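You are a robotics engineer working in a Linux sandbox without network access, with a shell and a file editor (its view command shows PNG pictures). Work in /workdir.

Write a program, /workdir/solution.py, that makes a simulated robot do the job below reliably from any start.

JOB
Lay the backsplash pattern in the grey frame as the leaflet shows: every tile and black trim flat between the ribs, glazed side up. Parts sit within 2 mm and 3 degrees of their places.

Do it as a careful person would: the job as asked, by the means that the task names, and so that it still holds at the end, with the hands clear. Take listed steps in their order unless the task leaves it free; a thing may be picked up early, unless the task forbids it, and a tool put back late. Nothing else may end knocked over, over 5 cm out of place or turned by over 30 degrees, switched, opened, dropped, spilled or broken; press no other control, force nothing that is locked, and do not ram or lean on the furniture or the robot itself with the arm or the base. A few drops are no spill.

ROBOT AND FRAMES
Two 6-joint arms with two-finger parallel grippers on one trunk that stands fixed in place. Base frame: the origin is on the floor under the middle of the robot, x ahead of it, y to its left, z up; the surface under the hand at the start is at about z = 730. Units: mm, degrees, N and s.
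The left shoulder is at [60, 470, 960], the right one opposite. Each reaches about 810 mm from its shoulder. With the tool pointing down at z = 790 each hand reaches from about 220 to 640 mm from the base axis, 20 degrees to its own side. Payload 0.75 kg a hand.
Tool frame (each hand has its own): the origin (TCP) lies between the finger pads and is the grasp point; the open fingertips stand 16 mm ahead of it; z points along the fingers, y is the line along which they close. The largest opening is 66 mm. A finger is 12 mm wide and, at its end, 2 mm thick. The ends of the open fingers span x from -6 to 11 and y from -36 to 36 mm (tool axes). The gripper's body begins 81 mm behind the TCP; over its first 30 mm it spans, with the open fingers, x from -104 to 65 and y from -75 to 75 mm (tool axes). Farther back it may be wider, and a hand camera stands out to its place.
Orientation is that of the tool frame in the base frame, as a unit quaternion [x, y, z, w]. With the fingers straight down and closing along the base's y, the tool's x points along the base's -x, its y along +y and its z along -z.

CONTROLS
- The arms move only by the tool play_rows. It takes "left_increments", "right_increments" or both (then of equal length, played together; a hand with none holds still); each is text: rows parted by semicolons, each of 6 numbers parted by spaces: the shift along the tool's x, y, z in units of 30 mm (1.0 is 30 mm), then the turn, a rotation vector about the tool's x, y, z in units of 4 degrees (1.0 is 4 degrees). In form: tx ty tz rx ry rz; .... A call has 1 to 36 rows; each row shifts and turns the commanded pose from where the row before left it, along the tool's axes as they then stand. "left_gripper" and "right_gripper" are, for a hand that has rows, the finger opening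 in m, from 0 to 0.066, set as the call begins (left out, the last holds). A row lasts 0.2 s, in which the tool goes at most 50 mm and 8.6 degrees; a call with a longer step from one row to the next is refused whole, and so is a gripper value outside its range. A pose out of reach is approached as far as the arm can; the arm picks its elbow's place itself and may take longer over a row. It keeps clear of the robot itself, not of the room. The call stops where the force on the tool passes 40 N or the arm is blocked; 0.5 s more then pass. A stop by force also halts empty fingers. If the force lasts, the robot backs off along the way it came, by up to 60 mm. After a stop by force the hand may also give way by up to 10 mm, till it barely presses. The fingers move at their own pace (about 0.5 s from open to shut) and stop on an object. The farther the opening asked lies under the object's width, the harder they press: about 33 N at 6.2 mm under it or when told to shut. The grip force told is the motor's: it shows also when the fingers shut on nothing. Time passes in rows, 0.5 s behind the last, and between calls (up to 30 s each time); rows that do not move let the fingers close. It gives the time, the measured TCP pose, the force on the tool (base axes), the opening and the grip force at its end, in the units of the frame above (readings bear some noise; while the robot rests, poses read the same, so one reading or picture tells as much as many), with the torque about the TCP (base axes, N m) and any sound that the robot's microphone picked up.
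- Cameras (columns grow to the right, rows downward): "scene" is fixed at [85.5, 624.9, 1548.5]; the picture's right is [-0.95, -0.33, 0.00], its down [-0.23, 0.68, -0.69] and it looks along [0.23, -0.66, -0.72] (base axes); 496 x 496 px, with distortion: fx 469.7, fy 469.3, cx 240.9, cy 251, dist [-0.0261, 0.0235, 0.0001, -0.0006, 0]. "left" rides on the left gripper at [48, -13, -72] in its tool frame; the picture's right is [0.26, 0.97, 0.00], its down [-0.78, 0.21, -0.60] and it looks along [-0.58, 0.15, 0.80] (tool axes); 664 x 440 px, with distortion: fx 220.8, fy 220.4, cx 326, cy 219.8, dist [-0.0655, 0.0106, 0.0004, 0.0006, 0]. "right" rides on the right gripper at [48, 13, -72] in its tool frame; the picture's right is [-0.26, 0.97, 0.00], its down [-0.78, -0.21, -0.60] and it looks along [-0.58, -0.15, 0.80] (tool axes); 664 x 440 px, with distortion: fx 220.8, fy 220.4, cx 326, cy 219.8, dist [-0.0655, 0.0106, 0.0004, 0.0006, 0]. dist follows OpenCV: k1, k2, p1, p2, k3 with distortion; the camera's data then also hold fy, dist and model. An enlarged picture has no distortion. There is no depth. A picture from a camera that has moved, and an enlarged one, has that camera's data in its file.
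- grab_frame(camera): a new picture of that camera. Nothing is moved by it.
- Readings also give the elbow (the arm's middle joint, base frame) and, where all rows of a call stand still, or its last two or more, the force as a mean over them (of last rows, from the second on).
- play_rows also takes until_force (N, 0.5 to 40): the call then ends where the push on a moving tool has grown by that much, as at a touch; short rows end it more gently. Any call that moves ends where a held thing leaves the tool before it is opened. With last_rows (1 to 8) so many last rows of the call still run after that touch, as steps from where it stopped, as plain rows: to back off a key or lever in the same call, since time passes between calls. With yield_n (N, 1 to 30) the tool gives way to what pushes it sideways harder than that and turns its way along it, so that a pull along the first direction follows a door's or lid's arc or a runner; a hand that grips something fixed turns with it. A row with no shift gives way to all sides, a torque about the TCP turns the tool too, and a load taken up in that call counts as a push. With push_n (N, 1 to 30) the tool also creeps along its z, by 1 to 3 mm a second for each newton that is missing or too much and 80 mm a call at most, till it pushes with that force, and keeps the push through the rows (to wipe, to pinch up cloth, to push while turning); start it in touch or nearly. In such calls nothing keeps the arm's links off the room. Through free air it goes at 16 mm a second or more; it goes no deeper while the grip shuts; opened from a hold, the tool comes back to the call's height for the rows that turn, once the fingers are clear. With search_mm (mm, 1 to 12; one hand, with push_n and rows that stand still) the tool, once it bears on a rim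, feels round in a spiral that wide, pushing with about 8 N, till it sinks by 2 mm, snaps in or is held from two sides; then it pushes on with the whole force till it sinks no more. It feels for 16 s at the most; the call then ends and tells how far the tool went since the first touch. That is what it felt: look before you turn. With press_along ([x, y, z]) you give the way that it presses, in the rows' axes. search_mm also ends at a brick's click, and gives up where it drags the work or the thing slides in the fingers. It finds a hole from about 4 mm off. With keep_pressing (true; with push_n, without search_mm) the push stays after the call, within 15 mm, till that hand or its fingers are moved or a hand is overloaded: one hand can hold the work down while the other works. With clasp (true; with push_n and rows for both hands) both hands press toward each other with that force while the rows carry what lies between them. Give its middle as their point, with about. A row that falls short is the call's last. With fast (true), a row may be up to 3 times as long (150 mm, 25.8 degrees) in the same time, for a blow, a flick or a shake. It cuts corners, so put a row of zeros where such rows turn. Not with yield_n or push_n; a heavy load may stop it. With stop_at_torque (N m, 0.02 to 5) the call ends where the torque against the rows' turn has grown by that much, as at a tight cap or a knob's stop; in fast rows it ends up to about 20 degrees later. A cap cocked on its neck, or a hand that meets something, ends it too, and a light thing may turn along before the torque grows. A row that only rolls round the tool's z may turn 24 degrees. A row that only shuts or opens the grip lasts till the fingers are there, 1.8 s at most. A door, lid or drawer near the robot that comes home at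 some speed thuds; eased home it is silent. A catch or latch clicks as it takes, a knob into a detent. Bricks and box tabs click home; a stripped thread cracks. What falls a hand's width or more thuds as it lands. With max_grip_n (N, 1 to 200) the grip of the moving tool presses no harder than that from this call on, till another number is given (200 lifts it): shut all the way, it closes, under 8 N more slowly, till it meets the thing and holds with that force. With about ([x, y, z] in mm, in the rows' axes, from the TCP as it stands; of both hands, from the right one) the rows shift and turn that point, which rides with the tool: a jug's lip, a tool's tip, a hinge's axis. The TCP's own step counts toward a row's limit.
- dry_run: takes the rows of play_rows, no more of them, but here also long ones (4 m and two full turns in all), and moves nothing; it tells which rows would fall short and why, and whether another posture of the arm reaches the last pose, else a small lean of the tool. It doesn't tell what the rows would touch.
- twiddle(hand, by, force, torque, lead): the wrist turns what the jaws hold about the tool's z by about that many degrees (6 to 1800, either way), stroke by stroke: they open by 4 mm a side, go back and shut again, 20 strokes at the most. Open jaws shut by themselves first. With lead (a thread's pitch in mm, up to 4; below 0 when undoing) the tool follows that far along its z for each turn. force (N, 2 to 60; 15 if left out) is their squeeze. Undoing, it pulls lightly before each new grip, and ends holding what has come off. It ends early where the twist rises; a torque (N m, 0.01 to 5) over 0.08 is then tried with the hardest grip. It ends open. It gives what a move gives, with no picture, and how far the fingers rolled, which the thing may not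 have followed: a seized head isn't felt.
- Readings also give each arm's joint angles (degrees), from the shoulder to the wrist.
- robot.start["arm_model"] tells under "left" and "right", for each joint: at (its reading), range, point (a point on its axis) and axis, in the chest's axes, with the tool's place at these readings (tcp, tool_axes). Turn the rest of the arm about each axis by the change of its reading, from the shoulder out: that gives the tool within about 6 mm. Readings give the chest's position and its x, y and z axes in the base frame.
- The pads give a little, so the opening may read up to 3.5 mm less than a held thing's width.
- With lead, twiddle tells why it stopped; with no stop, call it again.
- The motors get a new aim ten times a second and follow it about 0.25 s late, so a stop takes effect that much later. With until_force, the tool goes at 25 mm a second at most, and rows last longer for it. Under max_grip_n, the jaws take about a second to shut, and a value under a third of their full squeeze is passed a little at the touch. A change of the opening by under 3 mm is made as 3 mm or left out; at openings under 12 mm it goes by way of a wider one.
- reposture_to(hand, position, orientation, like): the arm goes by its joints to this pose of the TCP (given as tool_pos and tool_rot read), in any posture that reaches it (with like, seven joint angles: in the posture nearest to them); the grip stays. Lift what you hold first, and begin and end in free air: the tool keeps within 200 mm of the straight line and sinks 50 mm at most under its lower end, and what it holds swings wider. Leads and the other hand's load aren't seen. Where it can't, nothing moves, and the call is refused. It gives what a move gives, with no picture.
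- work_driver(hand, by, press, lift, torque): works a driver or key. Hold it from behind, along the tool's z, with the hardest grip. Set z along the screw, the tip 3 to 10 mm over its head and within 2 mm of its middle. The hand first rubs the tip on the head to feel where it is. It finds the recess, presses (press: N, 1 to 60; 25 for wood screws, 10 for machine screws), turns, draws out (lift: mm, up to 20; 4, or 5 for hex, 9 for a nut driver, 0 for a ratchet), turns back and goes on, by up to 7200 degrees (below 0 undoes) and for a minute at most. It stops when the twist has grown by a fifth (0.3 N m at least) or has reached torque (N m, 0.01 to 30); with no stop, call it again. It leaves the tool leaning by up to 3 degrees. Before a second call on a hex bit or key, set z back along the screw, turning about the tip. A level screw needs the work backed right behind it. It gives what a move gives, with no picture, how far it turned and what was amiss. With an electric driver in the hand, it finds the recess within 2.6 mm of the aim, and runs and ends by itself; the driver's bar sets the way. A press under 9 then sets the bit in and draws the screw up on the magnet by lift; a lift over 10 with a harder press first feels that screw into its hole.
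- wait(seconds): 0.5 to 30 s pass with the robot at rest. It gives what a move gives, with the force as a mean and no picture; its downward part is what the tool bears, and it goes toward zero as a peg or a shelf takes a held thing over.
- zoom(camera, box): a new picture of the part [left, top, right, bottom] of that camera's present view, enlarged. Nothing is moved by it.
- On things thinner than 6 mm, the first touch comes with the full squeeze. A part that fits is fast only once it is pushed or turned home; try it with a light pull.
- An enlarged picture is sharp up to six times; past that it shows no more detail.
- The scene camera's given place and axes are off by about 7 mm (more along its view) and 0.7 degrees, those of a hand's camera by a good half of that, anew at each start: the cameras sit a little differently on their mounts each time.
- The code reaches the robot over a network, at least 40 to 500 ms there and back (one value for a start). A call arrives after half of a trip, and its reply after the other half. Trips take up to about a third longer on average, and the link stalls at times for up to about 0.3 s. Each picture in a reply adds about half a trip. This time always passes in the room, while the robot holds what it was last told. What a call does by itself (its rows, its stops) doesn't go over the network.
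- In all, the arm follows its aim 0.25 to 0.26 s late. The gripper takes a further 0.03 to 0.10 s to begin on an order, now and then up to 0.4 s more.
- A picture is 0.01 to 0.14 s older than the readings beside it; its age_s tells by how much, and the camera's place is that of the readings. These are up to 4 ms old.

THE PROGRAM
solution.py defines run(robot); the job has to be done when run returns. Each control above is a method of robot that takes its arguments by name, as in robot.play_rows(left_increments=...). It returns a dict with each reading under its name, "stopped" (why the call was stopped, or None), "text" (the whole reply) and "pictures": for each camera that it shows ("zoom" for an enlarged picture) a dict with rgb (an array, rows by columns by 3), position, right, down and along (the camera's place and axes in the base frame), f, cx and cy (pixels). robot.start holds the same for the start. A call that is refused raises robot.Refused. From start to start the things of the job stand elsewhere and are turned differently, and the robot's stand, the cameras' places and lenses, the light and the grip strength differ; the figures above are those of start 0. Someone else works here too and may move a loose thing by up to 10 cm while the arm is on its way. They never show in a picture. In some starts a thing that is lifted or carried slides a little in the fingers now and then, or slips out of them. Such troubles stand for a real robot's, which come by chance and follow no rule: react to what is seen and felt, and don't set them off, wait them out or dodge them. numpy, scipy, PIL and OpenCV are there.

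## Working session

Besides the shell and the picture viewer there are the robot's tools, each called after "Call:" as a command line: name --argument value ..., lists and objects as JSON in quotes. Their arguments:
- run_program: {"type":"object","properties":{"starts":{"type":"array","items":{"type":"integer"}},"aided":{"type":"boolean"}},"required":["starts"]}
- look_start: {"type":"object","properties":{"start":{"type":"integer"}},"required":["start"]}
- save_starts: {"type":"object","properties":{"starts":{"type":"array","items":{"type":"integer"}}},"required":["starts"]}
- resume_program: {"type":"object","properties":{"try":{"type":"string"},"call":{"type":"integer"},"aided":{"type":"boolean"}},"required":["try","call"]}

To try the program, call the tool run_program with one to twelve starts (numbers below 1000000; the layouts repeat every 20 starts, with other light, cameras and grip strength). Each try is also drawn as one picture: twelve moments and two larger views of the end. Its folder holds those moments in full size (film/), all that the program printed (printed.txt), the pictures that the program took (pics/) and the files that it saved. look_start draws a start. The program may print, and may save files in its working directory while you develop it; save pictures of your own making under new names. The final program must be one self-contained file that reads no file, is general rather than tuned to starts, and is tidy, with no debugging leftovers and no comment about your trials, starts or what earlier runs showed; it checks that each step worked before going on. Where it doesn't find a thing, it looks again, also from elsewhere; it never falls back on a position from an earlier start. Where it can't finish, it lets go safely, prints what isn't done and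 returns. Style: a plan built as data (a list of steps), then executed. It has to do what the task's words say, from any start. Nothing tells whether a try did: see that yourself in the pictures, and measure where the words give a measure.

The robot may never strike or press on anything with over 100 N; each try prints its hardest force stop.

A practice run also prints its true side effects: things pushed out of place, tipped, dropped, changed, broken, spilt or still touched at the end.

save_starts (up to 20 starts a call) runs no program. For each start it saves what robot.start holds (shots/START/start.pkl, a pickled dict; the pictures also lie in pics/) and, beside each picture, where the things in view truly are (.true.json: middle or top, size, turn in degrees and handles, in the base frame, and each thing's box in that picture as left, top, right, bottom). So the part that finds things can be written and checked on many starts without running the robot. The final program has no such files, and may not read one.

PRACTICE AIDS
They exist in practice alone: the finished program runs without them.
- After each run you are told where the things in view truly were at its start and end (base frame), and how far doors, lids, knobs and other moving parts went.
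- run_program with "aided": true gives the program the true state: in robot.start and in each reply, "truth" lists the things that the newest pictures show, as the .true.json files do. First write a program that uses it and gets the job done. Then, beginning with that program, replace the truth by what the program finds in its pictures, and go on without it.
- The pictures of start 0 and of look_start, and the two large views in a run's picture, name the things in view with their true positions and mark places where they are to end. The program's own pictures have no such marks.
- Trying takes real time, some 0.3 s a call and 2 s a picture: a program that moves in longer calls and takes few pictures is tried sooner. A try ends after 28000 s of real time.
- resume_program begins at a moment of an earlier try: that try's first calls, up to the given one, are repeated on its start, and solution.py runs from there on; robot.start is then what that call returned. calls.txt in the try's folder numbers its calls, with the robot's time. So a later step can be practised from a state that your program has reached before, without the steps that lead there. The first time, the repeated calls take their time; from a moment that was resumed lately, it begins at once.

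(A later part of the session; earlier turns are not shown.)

```bash
cd /workdir/dev; cat src/20_arm* src/30_view*
```

```text
# ---------------------------------------------------------------- the arms

SIDES = {"left": 1, "right": -1}
ELBOW_OFFSET, UPPER_ARM, FOREARM, HAND = 59.55, 300.0, 300.0, 199.7
DOWN = np.diag([-1.0, 1.0, -1.0, 1.0])
FULL_OPENING = 66.0
# How far the command leads each joint (friction and sag), turning backward and forward.
JOINT_LEAD = np.array([[-0.1, -2.1, -0.65, -0.12, -0.25, -0.05], [0.1, -0.4, -0.05, 0.0, 0.1, 0.2]])


def shoulder(side):
    return np.array([60.0, 470.0 * SIDES[side], 960.0])


def forward(side, joints):
    """The tool's pose at these joint angles."""
    waist, lift, elbow, roll, bend, spin = joints
    return (motion(*shoulder(side), rz=waist) @ motion(ry=lift) @ motion(ELBOW_OFFSET, 0, UPPER_ARM, ry=elbow)
            @ motion(z=FOREARM, rz=roll) @ motion(ry=bend) @ motion(rz=spin) @ motion(z=HAND))


def inverse(side, pose):
    """The joint angles for a tool pose; out of reach they give a stretched arm."""
    wrist = pose[:3, 3] - HAND * pose[:3, 2] - shoulder(side)
    upper, crank = np.hypot(ELBOW_OFFSET, UPPER_ARM), np.arctan2(ELBOW_OFFSET, UPPER_ARM)
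    fold = np.arccos(np.clip((wrist @ wrist - upper ** 2 - FOREARM ** 2) / (2 * upper * FOREARM), -1, 1))
    lift = (np.arctan2(norm(wrist[:2]), wrist[2]) - crank
            - np.arctan2(FOREARM * np.sin(fold), upper + FOREARM * np.cos(fold)))
    waist, lift, elbow = np.degrees([np.arctan2(wrist[1], wrist[0]), lift, crank + fold])
    rest = (motion(rz=waist) @ motion(ry=lift + elbow))[:3, :3].T @ pose[:3, :3]
    return np.r_[waist, lift, elbow, np.degrees([np.arctan2(rest[1, 2], rest[0, 2]), np.arccos(min(1.0, rest[2, 2])),
                                                 np.arctan2(rest[2, 1], -rest[2, 0])])]


def tool_pose(position, yaw=0.0, lean=0.0):
    """The tool pointing down, turned by yaw, with the wrist leaning toward the camera's side."""
    return motion(*position, rz=yaw) @ DOWN @ motion(ry=-lean)


def parking(side):
    return tool_pose((340, 440 * SIDES[side], 930))


def reading(reply, side):
    pose = motion(*reply[side + "_tool_pos"])
    pose[:3, :3] = Rotation.from_quat(reply[side + "_tool_rot"]).as_matrix()
    return pose


class Arm:
    """One arm. It takes true poses and allows for the joints' offsets, sag and friction."""

    def __init__(self, robot, side):
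        self.robot, self.side = robot, side
        self.offsets = np.zeros(6)
        self.mount_error = np.zeros(6)
        self.grey = None
        self.leads = JOINT_LEAD.copy()
        self.turning = np.zeros(6, int)
        self.command = reading(robot.start, side)
        self.read(robot.start)

    def read(self, reply):
        self.joints = inverse(self.side, reading(reply, self.side))
        self.opening = reply[self.side + "_opening"]

    @property
    def pose(self):
        return forward(self.side, self.joints + self.offsets)

    @property
    def lead(self):
        return inverse(self.side, self.command) - self.joints

    def joints_for(self, pose):
        return inverse(self.side, pose) - self.offsets

    def wrist_room(self, pose):
        """How many degrees the wrist is bent beyond the straight line where it would flip over."""
        roll, bend = self.joints_for(pose)[3:5]
        return bend * (np.cos(np.radians(roll)) + 0.7 * abs(np.sin(np.radians(roll)))) - 12

    def reaches(self, pose, margin=0.0):
        _, lift, elbow, _, bend, spin = self.joints_for(pose)
        return (lift < 69.5 - margin and 18 + 3 * margin < elbow < 165 and bend < 122 - margin and abs(spin) < 165
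                and self.wrist_room(pose) > 0)

    def line(self, start, goal, step):
        """Poses on a straight line. The hand turns the way that keeps its wrist off the stop, and does not flip it."""
        def chart(pose):
            axis = np.cross(pose[:3, 2], (0, 0, 1))
            lean = axis / max(norm(axis), 1e-9) * tilt(pose)
            yaw, bearing = heading(motion(0, 0, 0, *-lean) @ pose @ DOWN), inverse(self.side, pose)[0]
            return np.r_[pose[:3, 3], bearing + wrap(yaw - bearing), apply(motion(rz=-yaw), lean)[:2]]

        begin, end = chart(start), chart(goal)
        count = int(max(norm((end - begin)[:3]) / step, norm((end - begin)[3:]) / 6.5)) + 1
        poses = [motion(*point[:3], rz=point[3]) @ motion(rx=point[4], ry=point[5]) @ DOWN
                 for point in np.linspace(begin, end, count + 1)[1:]]
        for pose in poses[:-1]:
            upright = -min(0.0, self.wrist_room(pose))
            sideways = motion(rz=inverse(self.side, pose)[0])[:3, 1]
            pose[:3, :3] = motion(0, 0, 0, *sideways * upright)[:3, :3] @ pose[:3, :3]
            pose[2, 3] += 0.7 * upright
        return poses

    def play(self, commands, opening=None, **options):
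        """Sends the command through these poses (as the motors read them); returns why it stopped, if it did."""
        rows = []
        for command in commands:
            whole = twist(inv(self.command) @ command)
            count = int(max(norm(whole[:3]) / 48, norm(whole[3:]) / 8.4)) + 1
            for left in range(count, 0, -1):
                step = twist(inv(self.command) @ command) / left
                self.command = self.command @ motion(*step)
                rows.append(" ".join(f"{value:.5f}" for value in step / (30, 30, 30, 4, 4, 4)))
        if opening is not None:
            options[self.side + "_gripper"] = float(np.clip(opening, 0, FULL_OPENING)) / 1000
        for done in range(0, len(rows), 36):
            options[self.side + "_increments"] = ";".join(rows[done:done + 36])
            reply = self.robot.play_rows(**options)
            self.read(reply)
            if reply["stopped"]:
                self.command = reading(reply, self.side)
                return reply["stopped"]
        return None

    def move(self, *waypoints, step=32.0, free=True, **options):
        """Moves through true poses. In free air it also learns how far each joint trails."""
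        start, joints, lead, commands = self.pose, self.joints, self.lead, []
        for goal in waypoints:
            for pose in self.line(start, goal, step):
                change = self.joints_for(pose) - joints
                moving = np.abs(change) > 0.03
                self.turning = np.where(moving, change > 0, self.turning)
                lead = np.where(moving, self.leads[self.turning, range(6)], lead)
                joints = np.where(moving, joints + change, joints)
                commands.append(forward(self.side, joints + lead))
            start = goal
        before = self.joints
        stopped = self.play(commands, **options)
        if free and not stopped:
            moved = np.abs(self.joints - before) > 0.3
            lesson = 0.14 * moved * np.clip(self.lead - self.leads[self.turning, range(6)], -1, 1)
            self.leads += lesson
            self.leads[self.turning, range(6)] += lesson
        return stopped

    def settle(self, goal, tolerance, tries=6):
        """Comes down on the goal until the fingertips are within the tolerance (level, vertical, angle) of it."""
        for attempt in range(tries):
            if attempt:
                self.move(raised(goal, 8), step=6)
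            if self.move(goal, step=6) or self.is_at(goal, tolerance):
                return

    def is_at(self, goal, tolerance):
        miss = apply(goal, TIP) - apply(self.pose, TIP)
        angle = norm(twist(inv(self.pose) @ goal)[3:])
        return bool(np.all(np.array([norm(miss[:2]), abs(miss[2]), angle]) <= tolerance))

    def reposture(self, goal):
        """Goes to a pose by the joints, after which the command is known exactly."""
        joints = self.joints_for(goal)
        self.command = forward(self.side, joints)
        self.read(self.robot.reposture_to(
            hand=self.side, position=self.command[:3, 3].tolist(),
            orientation=Rotation.from_matrix(self.command[:3, :3]).as_quat().tolist(),
            like=np.insert(joints * ((-1, 1, 1, -1, 1, -1) if self.side == "left" else 1), 2, 0).tolist()))

    def grip(self, opening, **options):
        return self.play([self.command], opening, **options)


# ---------------------------------------------------------------- pictures

# A finger, in the tool frame, with y counted from its pad: the tip's corners and the edges that start there.
TIP_NEAR, TIP_OUTER, TIP_FAR = np.array([[7.79, 0, 17.39], [7.67, 1.58, 17.78], [-2.06, -0.15, 17.04]])
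EDGE_OUTER, EDGE_FAR = np.array([[0.195, 0.442, -1], [-0.368, 0.102, -1]])
TIP = np.array([2.9, 0.0, 17.3])
FINGER_BULK = [
    np.array([TIP_NEAR, TIP_OUTER, TIP_FAR, TIP_OUTER + 66 * EDGE_OUTER, TIP_FAR + 75 * EDGE_FAR, (20, 5, -49)]),
    np.array([(x, y, z) for x, z in ((21, -41), (27, -46), (30, -53), (30, -80), (-20, -80), (-20, -52))
              for y in (4, 28)] + [(30, 45, -80), (-33, 45, -80)], float)]


def camera_mount(side):
    """The hand camera's nominal pose in the tool frame."""
    sign = SIDES[side]
    along, right = np.array([-0.5767, 0.1525 * sign, 0.8026]), np.array([0.2556 * sign, 0.9668, 0.0])
    return axes_pose((48.3, -12.8 * sign, -72.2), right, np.cross(along, right), along)


def axes_pose(position, *axes):
    pose = motion(*position)
    pose[:3, :3] = Rotation.from_matrix(np.transpose(axes)).as_matrix()
    return pose


def on_finger(points, sign, opening):
    return (np.asarray(points) + (0, opening / 2, 0)) * (1, sign, 1)


def colour_planes(shades):
    red, green, blue = np.moveaxis(shades, -1, 0)
    return np.stack([red - blue, green - (red + blue) / 2, (red + green + blue) / 3], -1)


class View:
    """A hand camera's picture, freed of distortion, with the arm's state at that moment."""

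    def __init__(self, arm, picture):
        self.arm, self.opening = arm, arm.opening
        given = axes_pose(picture["position"], picture["right"], picture["down"], picture["along"])
        self.joints = inverse(arm.side, given @ inv(camera_mount(arm.side)))
        self.focal, self.centre = picture["f"], np.array([picture["cx"], picture["cy"]])
        rgb = picture["rgb"].astype(np.float32)
        self.outside = np.ones(rgb.shape[:2], np.uint8)
        self.outside[3:-3, 3:-3] = 0
        if "dist" in picture:
            lens = np.array([[self.focal, 0, self.centre[0]], [0, picture["fy"], self.centre[1]], [0, 0, 1]])
            self.centre = self.centre + 30
            ideal = np.array([[self.focal, 0, self.centre[0]], [0, self.focal, self.centre[1]], [0, 0, 1]])
            maps = cv2.initUndistortRectifyMap(lens, np.array(picture["dist"]), None, ideal,
                                               (rgb.shape[1] + 60, rgb.shape[0] + 60), cv2.CV_32FC1)
            rgb = cv2.remap(rgb, *maps, cv2.INTER_CUBIC, borderMode=cv2.BORDER_REPLICATE).clip(0, 255)
            self.outside = cv2.remap(self.outside, *maps, cv2.INTER_NEAREST, borderValue=1)
            self.outside[:, :3] = self.outside[:, -3:] = self.outside[:3] = self.outside[-3:] = 1
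        self.rgb = rgb
        self.shades = np.log(rgb + 5)
        self.light = self.shades.mean(2)
        self.glazes = {}

    @property
    def from_tool(self):
        return inv(camera_mount(self.arm.side)) @ motion(*self.arm.mount_error)

    @property
    def from_base(self):
        return self.from_tool @ inv(forward(self.arm.side, self.joints + self.arm.offsets))

    def project(self, points):
        return points[..., :2] / np.maximum(points[..., 2:], 1.0) * self.focal + self.centre

    def at(self, image, pixels):
        rows = np.clip(pixels[..., 1] + 0.5, 0, image.shape[0] - 1).astype(int)
        return image[rows, np.clip(pixels[..., 0] + 0.5, 0, image.shape[1] - 1).astype(int)]

    @cached_property
    def hues(self):
        return colour_planes(blurred(self.shades, 0.8) - np.float32(np.log(self.arm.grey + 5)))

    def glaze(self, colour):
        """Two planes: one in which this glaze stands out, and how like the glaze each pixel is."""
        if colour not in self.glazes:
            mix, limits = map(np.float32, GLAZES[colour])
            inside = np.minimum(self.hues - limits[:, 0], limits[:, 1] - self.hues) / np.float32((0.1, 0.06, 0.15))
            balanced = self.rgb * np.float32(140 / self.arm.grey)
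            red, green, blue = cv2.split(balanced)
            highest = np.maximum(np.maximum(red, green), blue)
            colourfulness = highest - np.minimum(np.minimum(red, green), blue)
            self.glazes[colour] = np.dstack([balanced @ mix[:3] + colourfulness * (mix[3] + mix[4] / (highest + 20)),
                                             np.clip(0.5 + np.minimum.reduce(cv2.split(inside)) / 2, 0, 1)])
        return self.glazes[colour]

    def covered(self, solids=(), margin=2):
        """The pixels that show the fingers or one of these convex solids (corners in the camera's frame)."""
        fingers = [apply(self.from_tool, on_finger(bulk, sign, self.opening))
                   for bulk in FINGER_BULK for sign in (1, -1)]
        mask = np.zeros_like(self.outside)
        for corners in fingers + list(solids):
            front, back = corners[corners[:, 2] > 5], corners[corners[:, 2] <= 5]
            cuts = [a + (b - a) * (a[2] - 5) / (a[2] - b[2]) for a in front for b in back]
            if len(front):
                outline = cv2.convexHull(np.round(self.project(np.array([*front, *cuts]))).astype(np.int32))
                cv2.fillConvexPoly(mask, outline, 1)
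        mask[int(self.centre[1] + 0.7 * self.focal):] = 1
        return (cv2.dilate(mask, np.ones((2 * margin + 1,) * 2, np.uint8)) | self.outside) > 0

    def profiles(self, image, pixels, normals, reach):
        """The image along each normal, in half pixels, averaged a little along the edge."""
        across = np.arange(-2 * reach, 2 * reach + 1)[:, None, None] / 2
        along = np.array([-1.5, 0, 1.5])[:, None]
        grid = pixels[:, None, None] + across * normals[:, None, None] + along * (normals[:, None, None, ::-1] * (-1, 1))
        grid = grid.astype(np.float32).reshape(len(pixels), -1, 2)
        values = cv2.remap(image, grid, None, cv2.INTER_CUBIC, borderMode=cv2.BORDER_REPLICATE)
        return values.reshape(len(pixels), -1, 3, *image.shape[2:]).mean(2)


@dataclass
class Edges:
    """Points on a model's edges, how such an edge shows in a picture, and how far the real ones may lie off."""
    points: np.ndarray
    directions: np.ndarray
    image: np.ndarray
    response: callable
    hidden: np.ndarray
    slop: float = 0.0

    def find(self, view, pose, reach):
        """The visible points' count, and for those found: the points, their pixels and the edges' normals."""
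        seen = apply(pose, self.points)
        pixels = view.project(seen)
        tangents = view.project(apply(pose, self.points + 0.1 * self.directions)) - pixels
        normals = tangents[:, ::-1] * (-1, 1) / (norm(tangents, axis=1)[:, None] + 1e-12)
        visible = (seen[:, 2] > 15) & (norm(seen, axis=1) < 2.3 * view.focal) & ~view.at(self.hidden, pixels)
        points, pixels, normals = self.points[visible], pixels[visible], normals[visible]
        if not len(points):
            return 0, points, pixels, normals
        reach += round(2 * self.slop * view.focal / np.median(seen[visible, 2]))
        strength = self.response(view.profiles(self.image, pixels, normals, reach + 3))[:, 6:-6]
        best = np.clip(strength.argmax(1), 1, strength.shape[1] - 2)
        before, peak, after = (strength[np.arange(len(best)), best + k] for k in (-1, 0, 1))
        offset = (best + 0.5 * (before - after) / np.minimum(before - 2 * peak + after, -1e-9)) / 2 - reach
        found = (peak > 1) & (peak >= before) & (peak >= after)
        return len(points), points[found], (pixels + offset[:, None] * normals)[found], normals[found]


def ridge_response(profiles):
    return -gaussian_filter1d(profiles - profiles.mean(1, keepdims=True), 1.6, axis=1, order=2) * 170


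def falling_response(level):
    """The response to a drop by about this much, going outward."""
    return lambda profiles: -gaussian_filter1d(profiles, 1.6, axis=1, order=1) * 6 / level


@dataclass
class Fit:
    """A model's pose in the camera's frame, what the picture tells about it, and how many edge points agree."""
    pose: np.ndarray
    information: np.ndarray
    agreeing: int
    visible: int

    @property
    def support(self):
        return self.agreeing / max(self.visible, 1)


def fit_edges(view, pose, prior, edge_sets, reaches, expected=None):
    """Adjusts a model's pose to its edges. The prior is a covariance about the expected pose, in the model's frame."""
    expected = pose if expected is None else expected
    stiffness = inv(prior)
    for reach in reaches:
        counts, *marks = zip(*(edges.find(view, pose, reach) for edges in edge_sets))
        slops = np.repeat([edges.slop for edges in edge_sets], [len(points) for points in marks[0]])
        points, pixels, normals = map(np.vstack, marks)
        for _ in range(4):
            seen = apply(pose, points)
            noise = np.hypot(1, 2 * slops * view.focal / seen[:, 2])
            misses = ((view.project(seen) - pixels) * normals).sum(1)
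            slopes = np.c_[normals, -(normals * seen[:, :2]).sum(1) / seen[:, 2]] * (view.focal / seen[:, 2:])
            slopes = slopes @ pose[:3, :3]
            jacobian = np.c_[slopes, np.radians(np.cross(points, slopes))]
            weighted = jacobian.T * (2 / (noise ** 2 + (6 * misses / reach) ** 2))
            information = weighted @ jacobian
            pull = weighted @ misses + stiffness @ twist(inv(expected) @ pose)
            pose = pose @ motion(*-np.linalg.solve(information + stiffness, pull))
    return Fit(pose, information, int((np.abs(misses) < noise * min(1.5, 0.5 * reaches[-1])).sum()), sum(counts))


def search(view, pose, prior, stages, seed=0, count=1500):
    """Random search, ever narrower, for the pose that puts each stage's weighted points on its image's high values."""
    random, root, best = np.random.default_rng(seed), np.linalg.cholesky(prior), np.zeros((1, 6))
    for width, terms in stages:
        trials = best[random.integers(len(best), size=count)] + random.normal(size=(count, 6)) @ root.T * width
        turns = Rotation.from_rotvec(trials[:, 3:], degrees=True).as_matrix()
        scores = 0
        for image, points, weights in terms:
            placed = points @ turns.transpose(0, 2, 1) + trials[:, None, :3]
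            scores = scores + (view.at(image, view.project(apply(pose, placed))) * weights).sum(1)
        best = trials[np.argsort(-scores)[:20]]
    return pose @ motion(*best[0])


def blurred(image, sigma):
    return cv2.GaussianBlur(image.astype(np.float32), (0, 0), sigma)


def locate_fingers(view):
    """The tool frame as the camera truly sees it, from the outlines of the dark fingers."""
    outline = [TIP_OUTER + 28 * EDGE_OUTER, TIP_OUTER, TIP_NEAR, TIP_FAR, TIP_FAR + 30 * EDGE_FAR]
    lines = []
    for sign in (1, -1):
        corners = on_finger(outline, sign, view.opening)[::sign]
        lines += zip(corners, corners[1:])
    points, directions = sample_lines(lines, 1.0, 0.6)
    outward = np.cross(directions, apply(inv(view.from_tool), np.zeros(3)) - points)
    outward /= norm(outward, axis=1)[:, None]
    dark = -np.tanh(3 * (view.light - np.log(90.0))) * (1 - view.outside)
    pairs, weights = np.vstack([points - outward, points + outward])[::3], np.repeat([1, -1], len(points))[::3]
    scale = view.focal / 220
    stages = [(width, [(blurred(dark, blur * scale), pairs, weights)]) for width, blur in ((1, 3), (0.4, 2), (0.15, 1))]
    prior = spread(5, 4, 5, 0.4, 0.4, 0.4)
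    nominal = inv(camera_mount(view.arm.side))
    edges = Edges(points, directions, -view.rgb.mean(2), falling_response(20), view.outside > 0)
    return fit_edges(view, search(view, nominal, prior, stages), prior, [edges], (6, 4, 3, 3), nominal)
```

```bash
cd /workdir/dev; cat src/40_world* src/45_parts*
```

```text
# ---------------------------------------------------------------- the frame and the parts

def rib_lines():
    """The ribs' crests in the frame, in pieces one grid step long, and the four outer ribs."""
    pieces = set()
    for place in itertools.chain(*LEAFLET[:3]):
        length, width, _ = SIZES[place.shape]
        for start, end in rectangle(length + 3, width + 3):
            ends = apply(place.pose, np.linspace(start, end, 1 + round(norm(np.subtract(end, start)) / GRID)))
            ends = [(round(x), round(y), RIB_HEIGHT) for x, y, _ in ends]
            pieces.update(tuple(sorted(pair)) for pair in zip(ends, ends[1:]))
    return sorted(pieces) + rectangle(*OUTER_RIBS, RIB_HEIGHT)


RIB_POINTS, RIB_DIRECTIONS = sample_lines(rib_lines(), 4.0, 3.0)


def over_frame(frame, points):
    return np.all(np.abs(apply(inv(frame), points)[..., :2]) < np.divide(FRAME_SIZE, 2), axis=-1)


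@dataclass(eq=False)
class Part:
    """A tile or trim. Its pose has the origin in the middle of the glazed face and x along the long side.
    Once it is laid it has a place, and a seat: its pose in the frame."""
    colour: str
    shape: str
    pose: np.ndarray
    place: Place = None
    seat: np.ndarray = None

    @property
    def kind(self):
        return self.colour, self.shape

    @property
    def size(self):
        return np.array(SIZES[self.shape])

    @property
    def is_trim(self):
        return "trim" in self.shape

    @property
    def turns(self):
        """The turns after which it looks the same."""
        return (0, 90, 180, 270) if self.shape == "square" else (0, 180)

    def contains(self, points, grow=0.0):
        inside = apply(inv(self.pose), points) + (0, 0, self.size[2] / 2)
        return np.all(np.abs(inside) < self.size / 2 + grow, axis=-1)

    def overlaps(self, other):
        """Whether, seen from above, the middle of one lies on the other or close by."""
        return any(np.all(np.abs((inv(one.pose) @ two.pose)[:2, 3]) < one.size[:2] / 2 + 10)
                   for one, two in ((self, other), (other, self)))

    def blocks(self, eye, points):
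        """Which of the points it hides from the eye."""
        start, ends = (apply(inv(self.pose), p) + (0, 0, self.size[2] / 2) for p in (eye, points))
        half = self.size / 2 + (2.0, 2.0, 0.3)
        crossings = (np.array([-half, half])[:, None] - start) / (ends - start + 1e-9)
        return crossings.min(0).max(1) < np.minimum(crossings.max(0).min(1), 1.0)

    def corners(self, grow=0.0):
        length, width = self.size[:2] / 2 + grow
        return box_corners((-length, length), (-width, width), (0, -self.size[2]))

    def solid(self, view, grow=2.0):
        """Its corners in the camera's frame."""
        return apply(view.from_base @ self.pose, self.corners(grow))

    def error(self, seat):
        """Its pose in that of a seat, with whichever turn of the seat is nearest."""
        return min((inv(seat @ motion(rz=turn)) @ self.pose for turn in self.turns), key=lambda pose: abs(heading(pose)))


GLAZE_DEPTH, GLAZE_RADIUS, GLAZE_INSET = 2.7, 1.5, 0.1


def glaze_outline(part, eye):
    """Points on the outline of the rounded glaze as seen from this point, and the outline's directions."""
    points, directions = sample_lines(rectangle(*part.size[:2]), 3.0 if part.is_trim else 2.0, 2.5, 14)
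    outward, up = np.cross(directions, (0, 0, 1)), np.array([0.0, 0.0, 1.0])
    centres = points - GLAZE_RADIUS * (outward + up)
    across = np.cross(directions, eye - centres)
    across /= norm(across, axis=1)[:, None]
    facing = (((eye - points) * outward).sum(1) > 0)[:, None]
    return np.where(facing, points - GLAZE_DEPTH * up - GLAZE_INSET * outward,
                    centres + GLAZE_RADIUS * across), directions


def glaze_response(profiles):
    """A drop in contrast with the glaze just inside it and, preferably, none outside."""
    contrast, likeness = np.moveaxis(profiles, -1, 0)
    inside = np.max([np.roll(likeness, k, axis=1) for k in (3, 4, 5, 6)], 0)
    outside = np.min([np.roll(likeness, -k, axis=1) for k in (3, 4, 5, 6)], 0)
    return -gaussian_filter1d(contrast, 1.6, axis=1, order=1) * inside * (1 - 0.5 * outside)


def part_edges(view, part, pose, hidden, others=(), into=np.eye(4)):
    """The outline of a part at about this pose in the camera, as edges of a model in which it has the pose into."""
    points, directions = glaze_outline(part, inv(pose)[:3, 3])
    camera = inv(view.from_base)
    in_base, shown = apply(camera @ pose, points), np.ones(len(points), bool)
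    for other in others:
        if other is not part:
            shown &= ~other.blocks(camera[:3, 3], in_base)
    return Edges(apply(into, points[shown]), directions[shown] @ into[:3, :3].T, view.glaze(part.colour),
                 glaze_response, hidden)


def fit_part(view, part, pose, prior, others=()):
    """The part's pose in the camera, from a guess with this covariance."""
    hidden, eye = view.covered(), inv(pose)[:3, 3]
    points, directions = (values[::2] for values in glaze_outline(part, eye))
    outward = np.cross(directions, eye - points) * 2.5 / view.focal
    glaze = (view.glaze(part.colour)[..., 1] - 0.5) * ~hidden
    rim = np.vstack([points - outward, points + outward]), np.repeat([1.0, -0.8], len(points))
    stages = [(width, [(blurred(glaze, blur), *rim)]) for width, blur in ((1, 5), (0.5, 3), (0.25, 2), (0.1, 1.5))]
    fits = []
    for start, first_reaches in ((pose, (5, 4)), (search(view, pose, prior, stages, count=400), (10, 6))):
        for reaches in (first_reaches, (4, 3, 2)):
            fit = fit_edges(view, start, prior, [part_edges(view, part, start, hidden, others)], reaches, pose)
            start = fit.pose
        fits.append(fit)
    return max(fits, key=lambda fit: fit.agreeing)


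def find_parts(view, frame, laid):
    """The loose parts that lie wholly in this picture."""
    camera, parts = inv(view.from_base), []
    hidden = view.covered()
    fringe = cv2.dilate(hidden.astype(np.uint8), np.ones((5, 5), np.uint8)) > 0
    for colour in GLAZES:
        known = view.covered([part.solid(view, 0.0) for part in laid if part.colour == colour])
        mask = ((view.glaze(colour)[..., 1] > 0.5) & ~known).astype(np.uint8)
        mask = cv2.morphologyEx(mask, cv2.MORPH_OPEN, np.ones((3, 3), np.uint8))
        for contour in cv2.findContours(mask, cv2.RETR_LIST, cv2.CHAIN_APPROX_NONE)[0]:
            pixels = contour[:, 0].astype(float)
            rays = np.c_[(pixels - view.centre) / view.focal, np.ones(len(pixels))] @ camera[:3, :3].T
            if len(pixels) < 40 or view.at(fringe, pixels).any() or rays[:, 2].max() > -0.4:
                continue
            for shape, size in SIZES.items():
                if ("trim" in shape) != (colour == "black"):
                    continue
                for base in (BOARD_Z, frame[2, 3] + RIB_HEIGHT + 2):
                    spots = camera[:2, 3] + rays[:, :2] * (base + size[2] - camera[2, 3]) / rays[:, 2:]
                    middle, sides, yaw = cv2.minAreaRect(spots.astype(np.float32))
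                    on_frame = over_frame(frame, (*middle, base))
                    if not on_frame:
                        break
                if sides[0] < sides[1]:
                    sides, yaw = sides[::-1], yaw + 90
                if np.all(np.abs(np.subtract(sides, size[:2])) < 6 + 0.14 * np.array(size[:2])):
                    part = Part(colour, shape, motion(*middle, base + size[2], rz=yaw))
                    prior = spread(5, 5, 4, 4, 4, 3) if on_frame else spread(4, 4, 0.5, 0.3, 0.3, 3)
                    fit = fit_part(view, part, view.from_base @ part.pose, prior)
                    part.pose = camera @ fit.pose
                    if fit.support > 0.8 and not any(other.colour == colour and other.overlaps(part) for other in laid):
                        parts.append(part)
    return parts
```

```bash
cd /workdir/dev; cat src/47_frame* src/50_plan*
```

```text
def frame_edges(view, pose, parts):
    """The ribs and the laid tiles' outlines, for the frame at about this pose in the camera."""
    laid = [replace(part, pose=inv(view.from_base) @ pose @ part.seat) for part in parts if part.place]
    loose = [part.solid(view) for part in parts if not part.place]
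    hidden = view.covered(loose)
    return [Edges(RIB_POINTS, RIB_DIRECTIONS, view.light, ridge_response,
                  view.covered(loose + [part.solid(view, 1.0) for part in laid]), slop=0.15),
            *(replace(part_edges(view, part, pose @ part.seat, hidden, laid, part.seat), slop=0.5)
              for part in laid if not part.is_trim)]


def rough_frame(view, pose, prior, parts, seed):
    """Finds the frame roughly: bluer than the board round it, with dark grooves along its ribs, and by its tiles."""
    hidden = view.covered([part.solid(view) for part in parts if not part.place])
    laid = [replace(part, pose=part.seat) for part in parts if part.place]
    warmth = colour_planes(view.shades)[..., 0]
    cool, warm = np.percentile(warmth[~hidden], (8, 60))
    coolness = np.tanh(((cool + warm) / 2 - warmth) * 8) * ~hidden
    inner, outer = (sample_lines(rectangle(FRAME_SIZE[0] + grow, FRAME_SIZE[1] + grow, z), 16, 4)[0]
                    for grow, z in ((-14, 0), (24, BOARD_Z - FLOOR_Z)))
    bare = RIB_POINTS[::3] - (0, 0, 3)
    for part in laid:
        bare = bare[~part.contains(bare, 3)]
    middle = bare[::4]
    rim = (np.vstack([inner, middle, outer]), np.repeat([0.02, 0.01, -0.03], [len(inner), len(middle), len(outer)]))
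    faces = {}
    for part in laid:
        spots = sample_lines(rectangle(*part.size[:2] - 8), 30.0, 3.0)[0]
        faces[part.colour] = [*faces.get(part.colour, []), *apply(part.pose, spots)]
    near_fingers = cv2.dilate(hidden.astype(np.uint8), np.ones((7, 7), np.uint8)) > 0
    stages = []
    for width, blur, share in ((1, 4, 0.3), (0.5, 4, 0.5), (0.25, 3, 1), (0.12, 2, 1), (0.06, 1.5, 1), (0.03, 1.2, 1)):
        grooves = np.clip(blurred(view.light, 2.5 * blur) - blurred(view.light, blur), -0.04, 0.04) * ~near_fingers
        glazes = [(blurred(view.glaze(colour)[..., 1] * ~hidden, blur), np.array(spots), 0.06)
                  for colour, spots in faces.items()]
        stages.append((width, [(blurred(coolness, blur), *rim), (grooves, bare, share), *glazes]))
    return search(view, pose, prior, stages, seed)


def fit_frame(view, pose, prior, parts):
    """The frame's pose in the camera. Where its edges do not match at once, it is searched for."""
    fits = [fit_edges(view, pose, prior, frame_edges(view, pose, parts), (6, 4, 3, 3, 3))]
    wider = prior + spread(3, 3, 2, 0.5, 0.5, 0.7)
    for seed in range(4):
        if fits[-1].support > 0.75:
            break
        start = rough_frame(view, pose, wider, parts, seed)
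        fits.append(fit_edges(view, start, wider, frame_edges(view, start, parts), (4, 3, 3, 3), pose))
    return max(fits, key=lambda fit: fit.agreeing)


class Calibration:
    """A Kalman filter over the frame's pose and both arms' joint offsets and camera mounts."""

    def __init__(self, arms):
        self.arms = arms
        self.frame_state = np.array([480.0, 20.0, FLOOR_Z, 0.0])
        self.doubt_all(70)

    def doubt_all(self, shift):
        self.covariance = spread(shift, shift, 2, 5, *([2.0] * 6 + [0.3] * 6) * 2)

    @property
    def frame(self):
        return motion(*self.frame_state[:3], rz=self.frame_state[3])

    def adjust(self, change):
        self.frame_state += change[:4]
        for arm, part in zip(self.arms.values(), change[4:].reshape(2, 12)):
            arm.offsets += part[:6]
            arm.mount_error += part[6:]

    def loosen(self, shift, turn):
        """Allows that the frame has moved by about this much."""
        self.covariance[:4, :4] += spread(shift, shift, 0, turn)

    def predict(self, view):
        """The frame's pose in the camera, and its derivative by the filter's state."""
        pose, columns = view.from_base @ self.frame, []
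        for change in np.eye(len(self.covariance)) * 0.01:
            self.adjust(change)
            columns.append(twist(inv(pose) @ view.from_base @ self.frame) / 0.01)
            self.adjust(-change)
        return pose, np.transpose(columns)

    def expect(self, view):
        pose, slopes = self.predict(view)
        return pose, slopes @ self.covariance @ slopes.T + spread(0.5, 0.5, 0.5, 0.1, 0.1, 0.1)

    def update(self, view, fit):
        noise = inv(fit.information + 1e-4 * np.eye(6)) * 4 + spread(0.3, 0.3, 0.3, 0.07, 0.07, 0.07)
        total = np.zeros(len(self.covariance))
        for _ in range(3):
            pose, slopes = self.predict(view)
            gain = self.covariance @ slopes.T @ inv(slopes @ self.covariance @ slopes.T + noise)
            change = gain @ (twist(inv(pose) @ fit.pose) + slopes @ total) - total
            self.adjust(change)
            total += change
        self.covariance -= gain @ slopes @ self.covariance
        self.covariance = (self.covariance + self.covariance.T) / 2 + spread(0, 0, 0, 0, *([0.02] * 6 + [0] * 6) * 2)



# ---------------------------------------------------------------- choosing grips

HAND_BULK = np.vstack([box_corners((-100, 65), (-75, 75), (-81, -111)), box_corners((-45, 45), (-95, 95), (-115,)),
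                       box_corners((-50, 50), (-50, 50), (-HAND,))])
HAND_UNDERSIDE = box_corners((-104, 0, 65), (-75, -35, 0, 35, 75), (-81,))
FINGER_OUTSIDE = np.array([corner + height * np.array(edge) for height in (0, 6, 14)
                           for corner, edge in ((TIP_OUTER, EDGE_OUTER), (TIP_FAR + (0, 1.7, 0), (-0.37, 0.44, -1)))])
KNUCKLE = box_corners((-20, 30), (26,), (-55,))
# The robot keeps its hands in front of its chest, and their low parts in front of its base.
CHEST_FRONT, BASE_FRONT, BASE_TOP = 125.0, 183.0, 840.0
PICK_HOVER, LAY_HOVER = 32.0, 16.0
LEANS = (0, 8, 16, 22, 27, 31, 35, 38)
HANDOVER_COST, RETRY_COST = 40.0, 25.0


def both_fingers(points, opening):
    return np.vstack([on_finger(points, sign, opening) for sign in (1, -1)])


def clear_of_trunk(arm, pose, opening=FULL_OPENING, margin=0.0):
    as_read = forward(arm.side, arm.joints_for(pose))
    low = apply(as_read, np.vstack([both_fingers(np.vstack([KNUCKLE, FINGER_OUTSIDE]), opening), HAND_UNDERSIDE]))
    return (apply(as_read, HAND_BULK)[:, 0].min() > CHEST_FRONT + margin
            and not np.any((low[:, 0] < BASE_FRONT + margin) & (low[:, 2] < BASE_TOP)))


def viewpoint(arm, target, distance, yaws):
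    """A pose within reach from which the camera sees the target in the clear part of its picture."""
    aim = camera_mount(arm.side)[:3, 3] + distance * np.array([-0.2, 0.0, 0.98])
    bearing = np.degrees(np.arctan2(*(target - shoulder(arm.side))[1::-1]))
    yaw = min(yaws, key=lambda yaw: abs(wrap(bearing - yaw)))
    options = [(abs(lean) + 25 * swing, tool_pose(target, yaw + swing * wrap(bearing - yaw), lean) @ motion(*-aim))
               for lean in range(-20, 55, 5) for swing in (0, 0.25, 0.5, 0.75, 1)]
    poses = [pose for _, pose in sorted(options, key=first)]
    return next((pose for pose in poses if arm.reaches(pose, 4) and clear_of_trunk(arm, pose, margin=30)), None)


@dataclass(frozen=True)
class Grip:
    """A pinch across a part's width: the tool's lean along the part and its roll across it, how far off the middle
    it is, and how much wider than the part the fingers come down."""
    lean: float
    offset: float
    roll: float = 0.0
    room: float = 14.0

    @property
    def cost(self):
        return self.lean + 0.25 * abs(self.offset) + 2 * abs(self.roll) + 5 * (14 - self.room)

    def tool_in_part(self, part):
        pose = motion(rx=self.roll) @ tool_pose((0, 0, 0), lean=self.lean)
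        (x, y, _), lowest = apply(pose, TIP), apply(pose, [TIP_NEAR, TIP_FAR])[:, 2].min()
        return shifted(pose, (self.offset - x, -y, -lowest - (7.5 if part.is_trim else 5.0)))


def grips(part):
    """The grips with which a part can be laid."""
    offsets = {"short trim": (0, -45), "long trim": (0, -55, -110)}.get(part.shape, (0,))
    return sorted((Grip(lean, offset) for lean in LEANS for offset in offsets), key=lambda grip: grip.cost)


def cramped_grips(part):
    """Grips for fetching a part that lies close to the robot or to other parts."""
    rolls = (0, 10, -10, 15, -15, 20, -20, 26, -26) if part.is_trim else (0,)
    offsets = (0, 25, -25) if part.shape == "long" else (0,)
    return [Grip(lean, offset, roll, 8.0) for lean in (0, 16, 27) for offset in offsets for roll in rolls]


@dataclass
class Entry:
    """How a part enters its place: tipped, one corner first, and then drawn into that corner of the ribs."""
    seat: np.ndarray
    toward: np.ndarray
    roll: float
    pitch: float
    slack: np.ndarray

    @property
    def direction(self):
        """Toward which corner of the frame the part is drawn."""
        return tuple(np.round(self.seat[:2, :2] @ self.toward))

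    def corner(self, part):
        return part.size * (*self.toward / 2, -1)

    def pose(self, part, gap):
        """The part's pose in the frame with its low corner this far from home: along, across and above."""
        corner = self.corner(part)
        return (self.seat @ motion(*corner + np.multiply(gap, (*-self.toward, 1)), -self.toward[1] * self.roll,
                                   self.toward[0] * self.pitch) @ motion(*-corner))


@dataclass
class Step:
    """One arm takes a part, turned so in its grip, and lays it by an entry or puts it down at a rest."""
    cost: float
    arm: Arm
    part: Part
    grip: Grip
    turn: float
    entry: Entry = None
    rest: np.ndarray = None


class Planner:
    """Chooses arms and grips that are within reach and clear of everything, for the parts as they lie."""

    def __init__(self, arms, frame, parts, failures):
        self.arms, self.frame, self.parts, self.failures = list(arms.values()), frame, parts, failures

    def others(self, part):
        return [other for other in self.parts if other is not part]

    def fits(self, arm, pose, hover, part, room=None):
        opening = part.size[1] + (room or 14)
        if not (arm.reaches(pose, 1) and arm.reaches(raised(pose, hover), 0.5) and clear_of_trunk(arm, pose, opening)):
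            return False
        body = apply(pose, HAND_UNDERSIDE)
        fingers = apply(pose, np.vstack([both_fingers(FINGER_OUTSIDE, width) for width in (part.size[1], opening)]))
        crest = self.frame[2, 3] + RIB_HEIGHT
        if body[:, 2].min() < crest + 8 or np.any(over_frame(self.frame, fingers) & (fingers[:, 2] < crest - 4)):
            return False
        return not any(other.contains(body, 8).any() or room and other.contains(fingers, 1.0).any()
                       for other in self.others(part))

    def pick_turn(self, arm, part, pose, grip):
        """The best turn for taking the part at this pose with this grip, or None."""
        tools = {turn: pose @ motion(rz=turn) @ grip.tool_in_part(part) for turn in part.turns}
        turns = sorted(tools, key=lambda turn: abs(arm.joints_for(tools[turn])[5]))
        return next((turn for turn in turns if self.fits(arm, tools[turn], PICK_HOVER, part, grip.room)), None)

    def grip_cost(self, arm, grip):
        return grip.cost + RETRY_COST * self.failures[arm.side, grip]

    def entries(self, part, place):
        """The ways into a place, with their costs."""
        length, width, height = part.size
        laid = [other for other in self.others(part) if other.place]
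        for turn, end, side in itertools.product(part.turns, (1, -1), (1, -1)):
            seat, toward = place.pose @ motion(rz=turn), np.array([end, side])

            def taken(xs, ys):
                spots = apply(self.frame @ seat, box_corners(xs, ys, (6 - height,)))
                return any(other.contains(spots).any() for other in laid)

            low_side, high_side = (taken((-length / 4, length / 4), (sign * (width / 2 + 8),)) for sign in (side, -side))
            high_end = taken((-end * (length / 2 + 8),), (0,))
            along = 1.5 if high_end else 3.5
            if not part.is_trim:
                for roll in (10, 13, 17, 21)[high_side:]:
                    yield (1.5 * (roll - 10) + 15 * high_end + 60 * low_side,
                           Entry(seat, toward, roll, np.degrees(3.8 / length), np.array([along, 3.0 - high_side])))
            elif seat[:2, 1] @ seat[:2, 3] * side < 0:
                for roll in (12, 15, 18, 22):
                    yield (2 * (roll - 12) + 10 * high_end + 6 * (end < 0),
                           Entry(seat, toward, roll, np.degrees(4.0 / length), np.array([along + 2.5, 3.5])))

    def ways_in(self, arm, part, place):
        """For each grip with which this arm can lay the part: the cost, the grip and the best entry."""
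        entries = sorted(((cost + RETRY_COST * self.failures[arm.side, entry.direction], entry)
                          for cost, entry in self.entries(part, place)), key=first)
        ways = []
        for grip in grips(part):
            options = []
            for cost, entry in entries:
                tool = self.frame @ entry.pose(part, (*entry.slack, 0)) @ grip.tool_in_part(part)
                if (not options or cost < options[0][0]) and self.fits(arm, tool, LAY_HOVER + 20, part):
                    _, lift, elbow, _, _, spin = arm.joints_for(tool)
                    strain = abs(spin) / 15 + max(0.0, 55 - elbow) + max(0.0, lift - 66) * 2
                    options = sorted(options + [(cost + strain, entry)], key=first)
            if options:
                ways.append((options[0][0] + self.grip_cost(arm, grip), grip, options[0][1]))
        return sorted(ways, key=first)

    def rests(self, part, arms):
        """Poses in which the part lies firm and level: farther out on the board, or on the ribs and laid tiles."""
        others = self.others(part)
        tops = [apply(other.pose, sample_lines(rectangle(*other.size[:2] - 6), 6.0, 0.0)[0]) for other in others]
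        support = np.vstack([apply(self.frame, RIB_POINTS), *tops])
        outline = sample_lines(rectangle(*part.size[:2] + 24, -part.size[2]), 8.0, 0.0)[0]
        obstacles = [other for other in others if other.is_trim or not other.place]
        for shift in (40, 30, 20) if part.pose[2, 3] < BOARD_Z + part.size[2] + 5 else ():
            pose = shifted(part.pose, (shift, 0, 0))
            border = apply(pose, outline)
            if not over_frame(self.frame, border).any() and not any(other.contains(border, 3).any() for other in others):
                yield pose
        yaws = (0, 90) if part.is_trim else range(0, 90 if part.shape == "square" else 180, 15)
        spots = [self.frame @ motion(x, y, rz=yaw) for x in range(-84, 61, 12) for y in range(-120, 121, 12) for yaw in yaws]
        for spot in sorted(spots, key=lambda spot: max(norm(spot[:2, 3] - shoulder(arm.side)[:2]) for arm in arms)):
            below = apply(inv(spot), support)
            margins = (np.abs(below[:, :2]) - part.size[:2] / 2).max(1)
            height = below[margins < 12, 2].max(initial=0.0)
            firm = below[(margins < -2) & (below[:, 2] > height - 2), :2].astype(np.float32)
            if len(firm) > 2 and cv2.pointPolygonTest(cv2.convexHull(firm), (0.0, 0.0), True) > min(8, part.size[1] / 4):
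                pose = raised(spot, height + part.size[2])
                if not any(other.contains(apply(pose, outline), 3).any() for other in obstacles):
                    yield pose

    def handover(self, giver, taker, candidates, ways):
        """The step, if there is one, that puts one of these parts where the taker can grip it in one of its ways."""
        picks = [(self.grip_cost(giver, grip), grip, part, turn)
                 for part in candidates for grip in grips(part) + cramped_grips(part)
                 for turn in [self.pick_turn(giver, part, part.pose, grip)] if turn is not None]
        if not picks:
            return []
        part, best = min(picks, key=first)[2], []
        for count, rest in enumerate(self.rests(part, (giver, taker))):
            if count > (60 if best else 300):
                break
            onward = next((cost for cost, grip, _ in ways if self.pick_turn(taker, part, rest, grip) is not None), np.inf)
            for cost, grip, picked, turn in sorted(picks, key=first):
                if HANDOVER_COST + cost + onward >= (best[0].cost if best else np.inf):
                    break
                rest_turn = self.pick_turn(giver, part, rest, grip) if picked is part else None
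                if rest_turn is not None:
                    best = [Step(HANDOVER_COST + cost + onward, giver, part, grip, turn, rest=rest @ motion(rz=rest_turn))]
        return best

    def next_step(self, candidates, place):
        """The best step toward filling a place with one of these parts, or None."""
        ways = {arm: self.ways_in(arm, candidates[0], place) for arm in self.arms}
        steps = [Step(cost + norm((part.pose - self.frame)[:2, 3]) / 100, arm, part, grip, turn, entry)
                 for arm in self.arms for cost, grip, entry in ways[arm] for part in candidates
                 for turn in [self.pick_turn(arm, part, part.pose, grip)] if turn is not None]
        for taker, giver in itertools.product(self.arms, self.arms):
            if ways[taker] and all(ways[taker][0][0] + HANDOVER_COST < step.cost for step in steps):
                steps += self.handover(giver, taker, candidates, ways[taker][:3])
        return min(steps, key=lambda step: step.cost, default=None)
```

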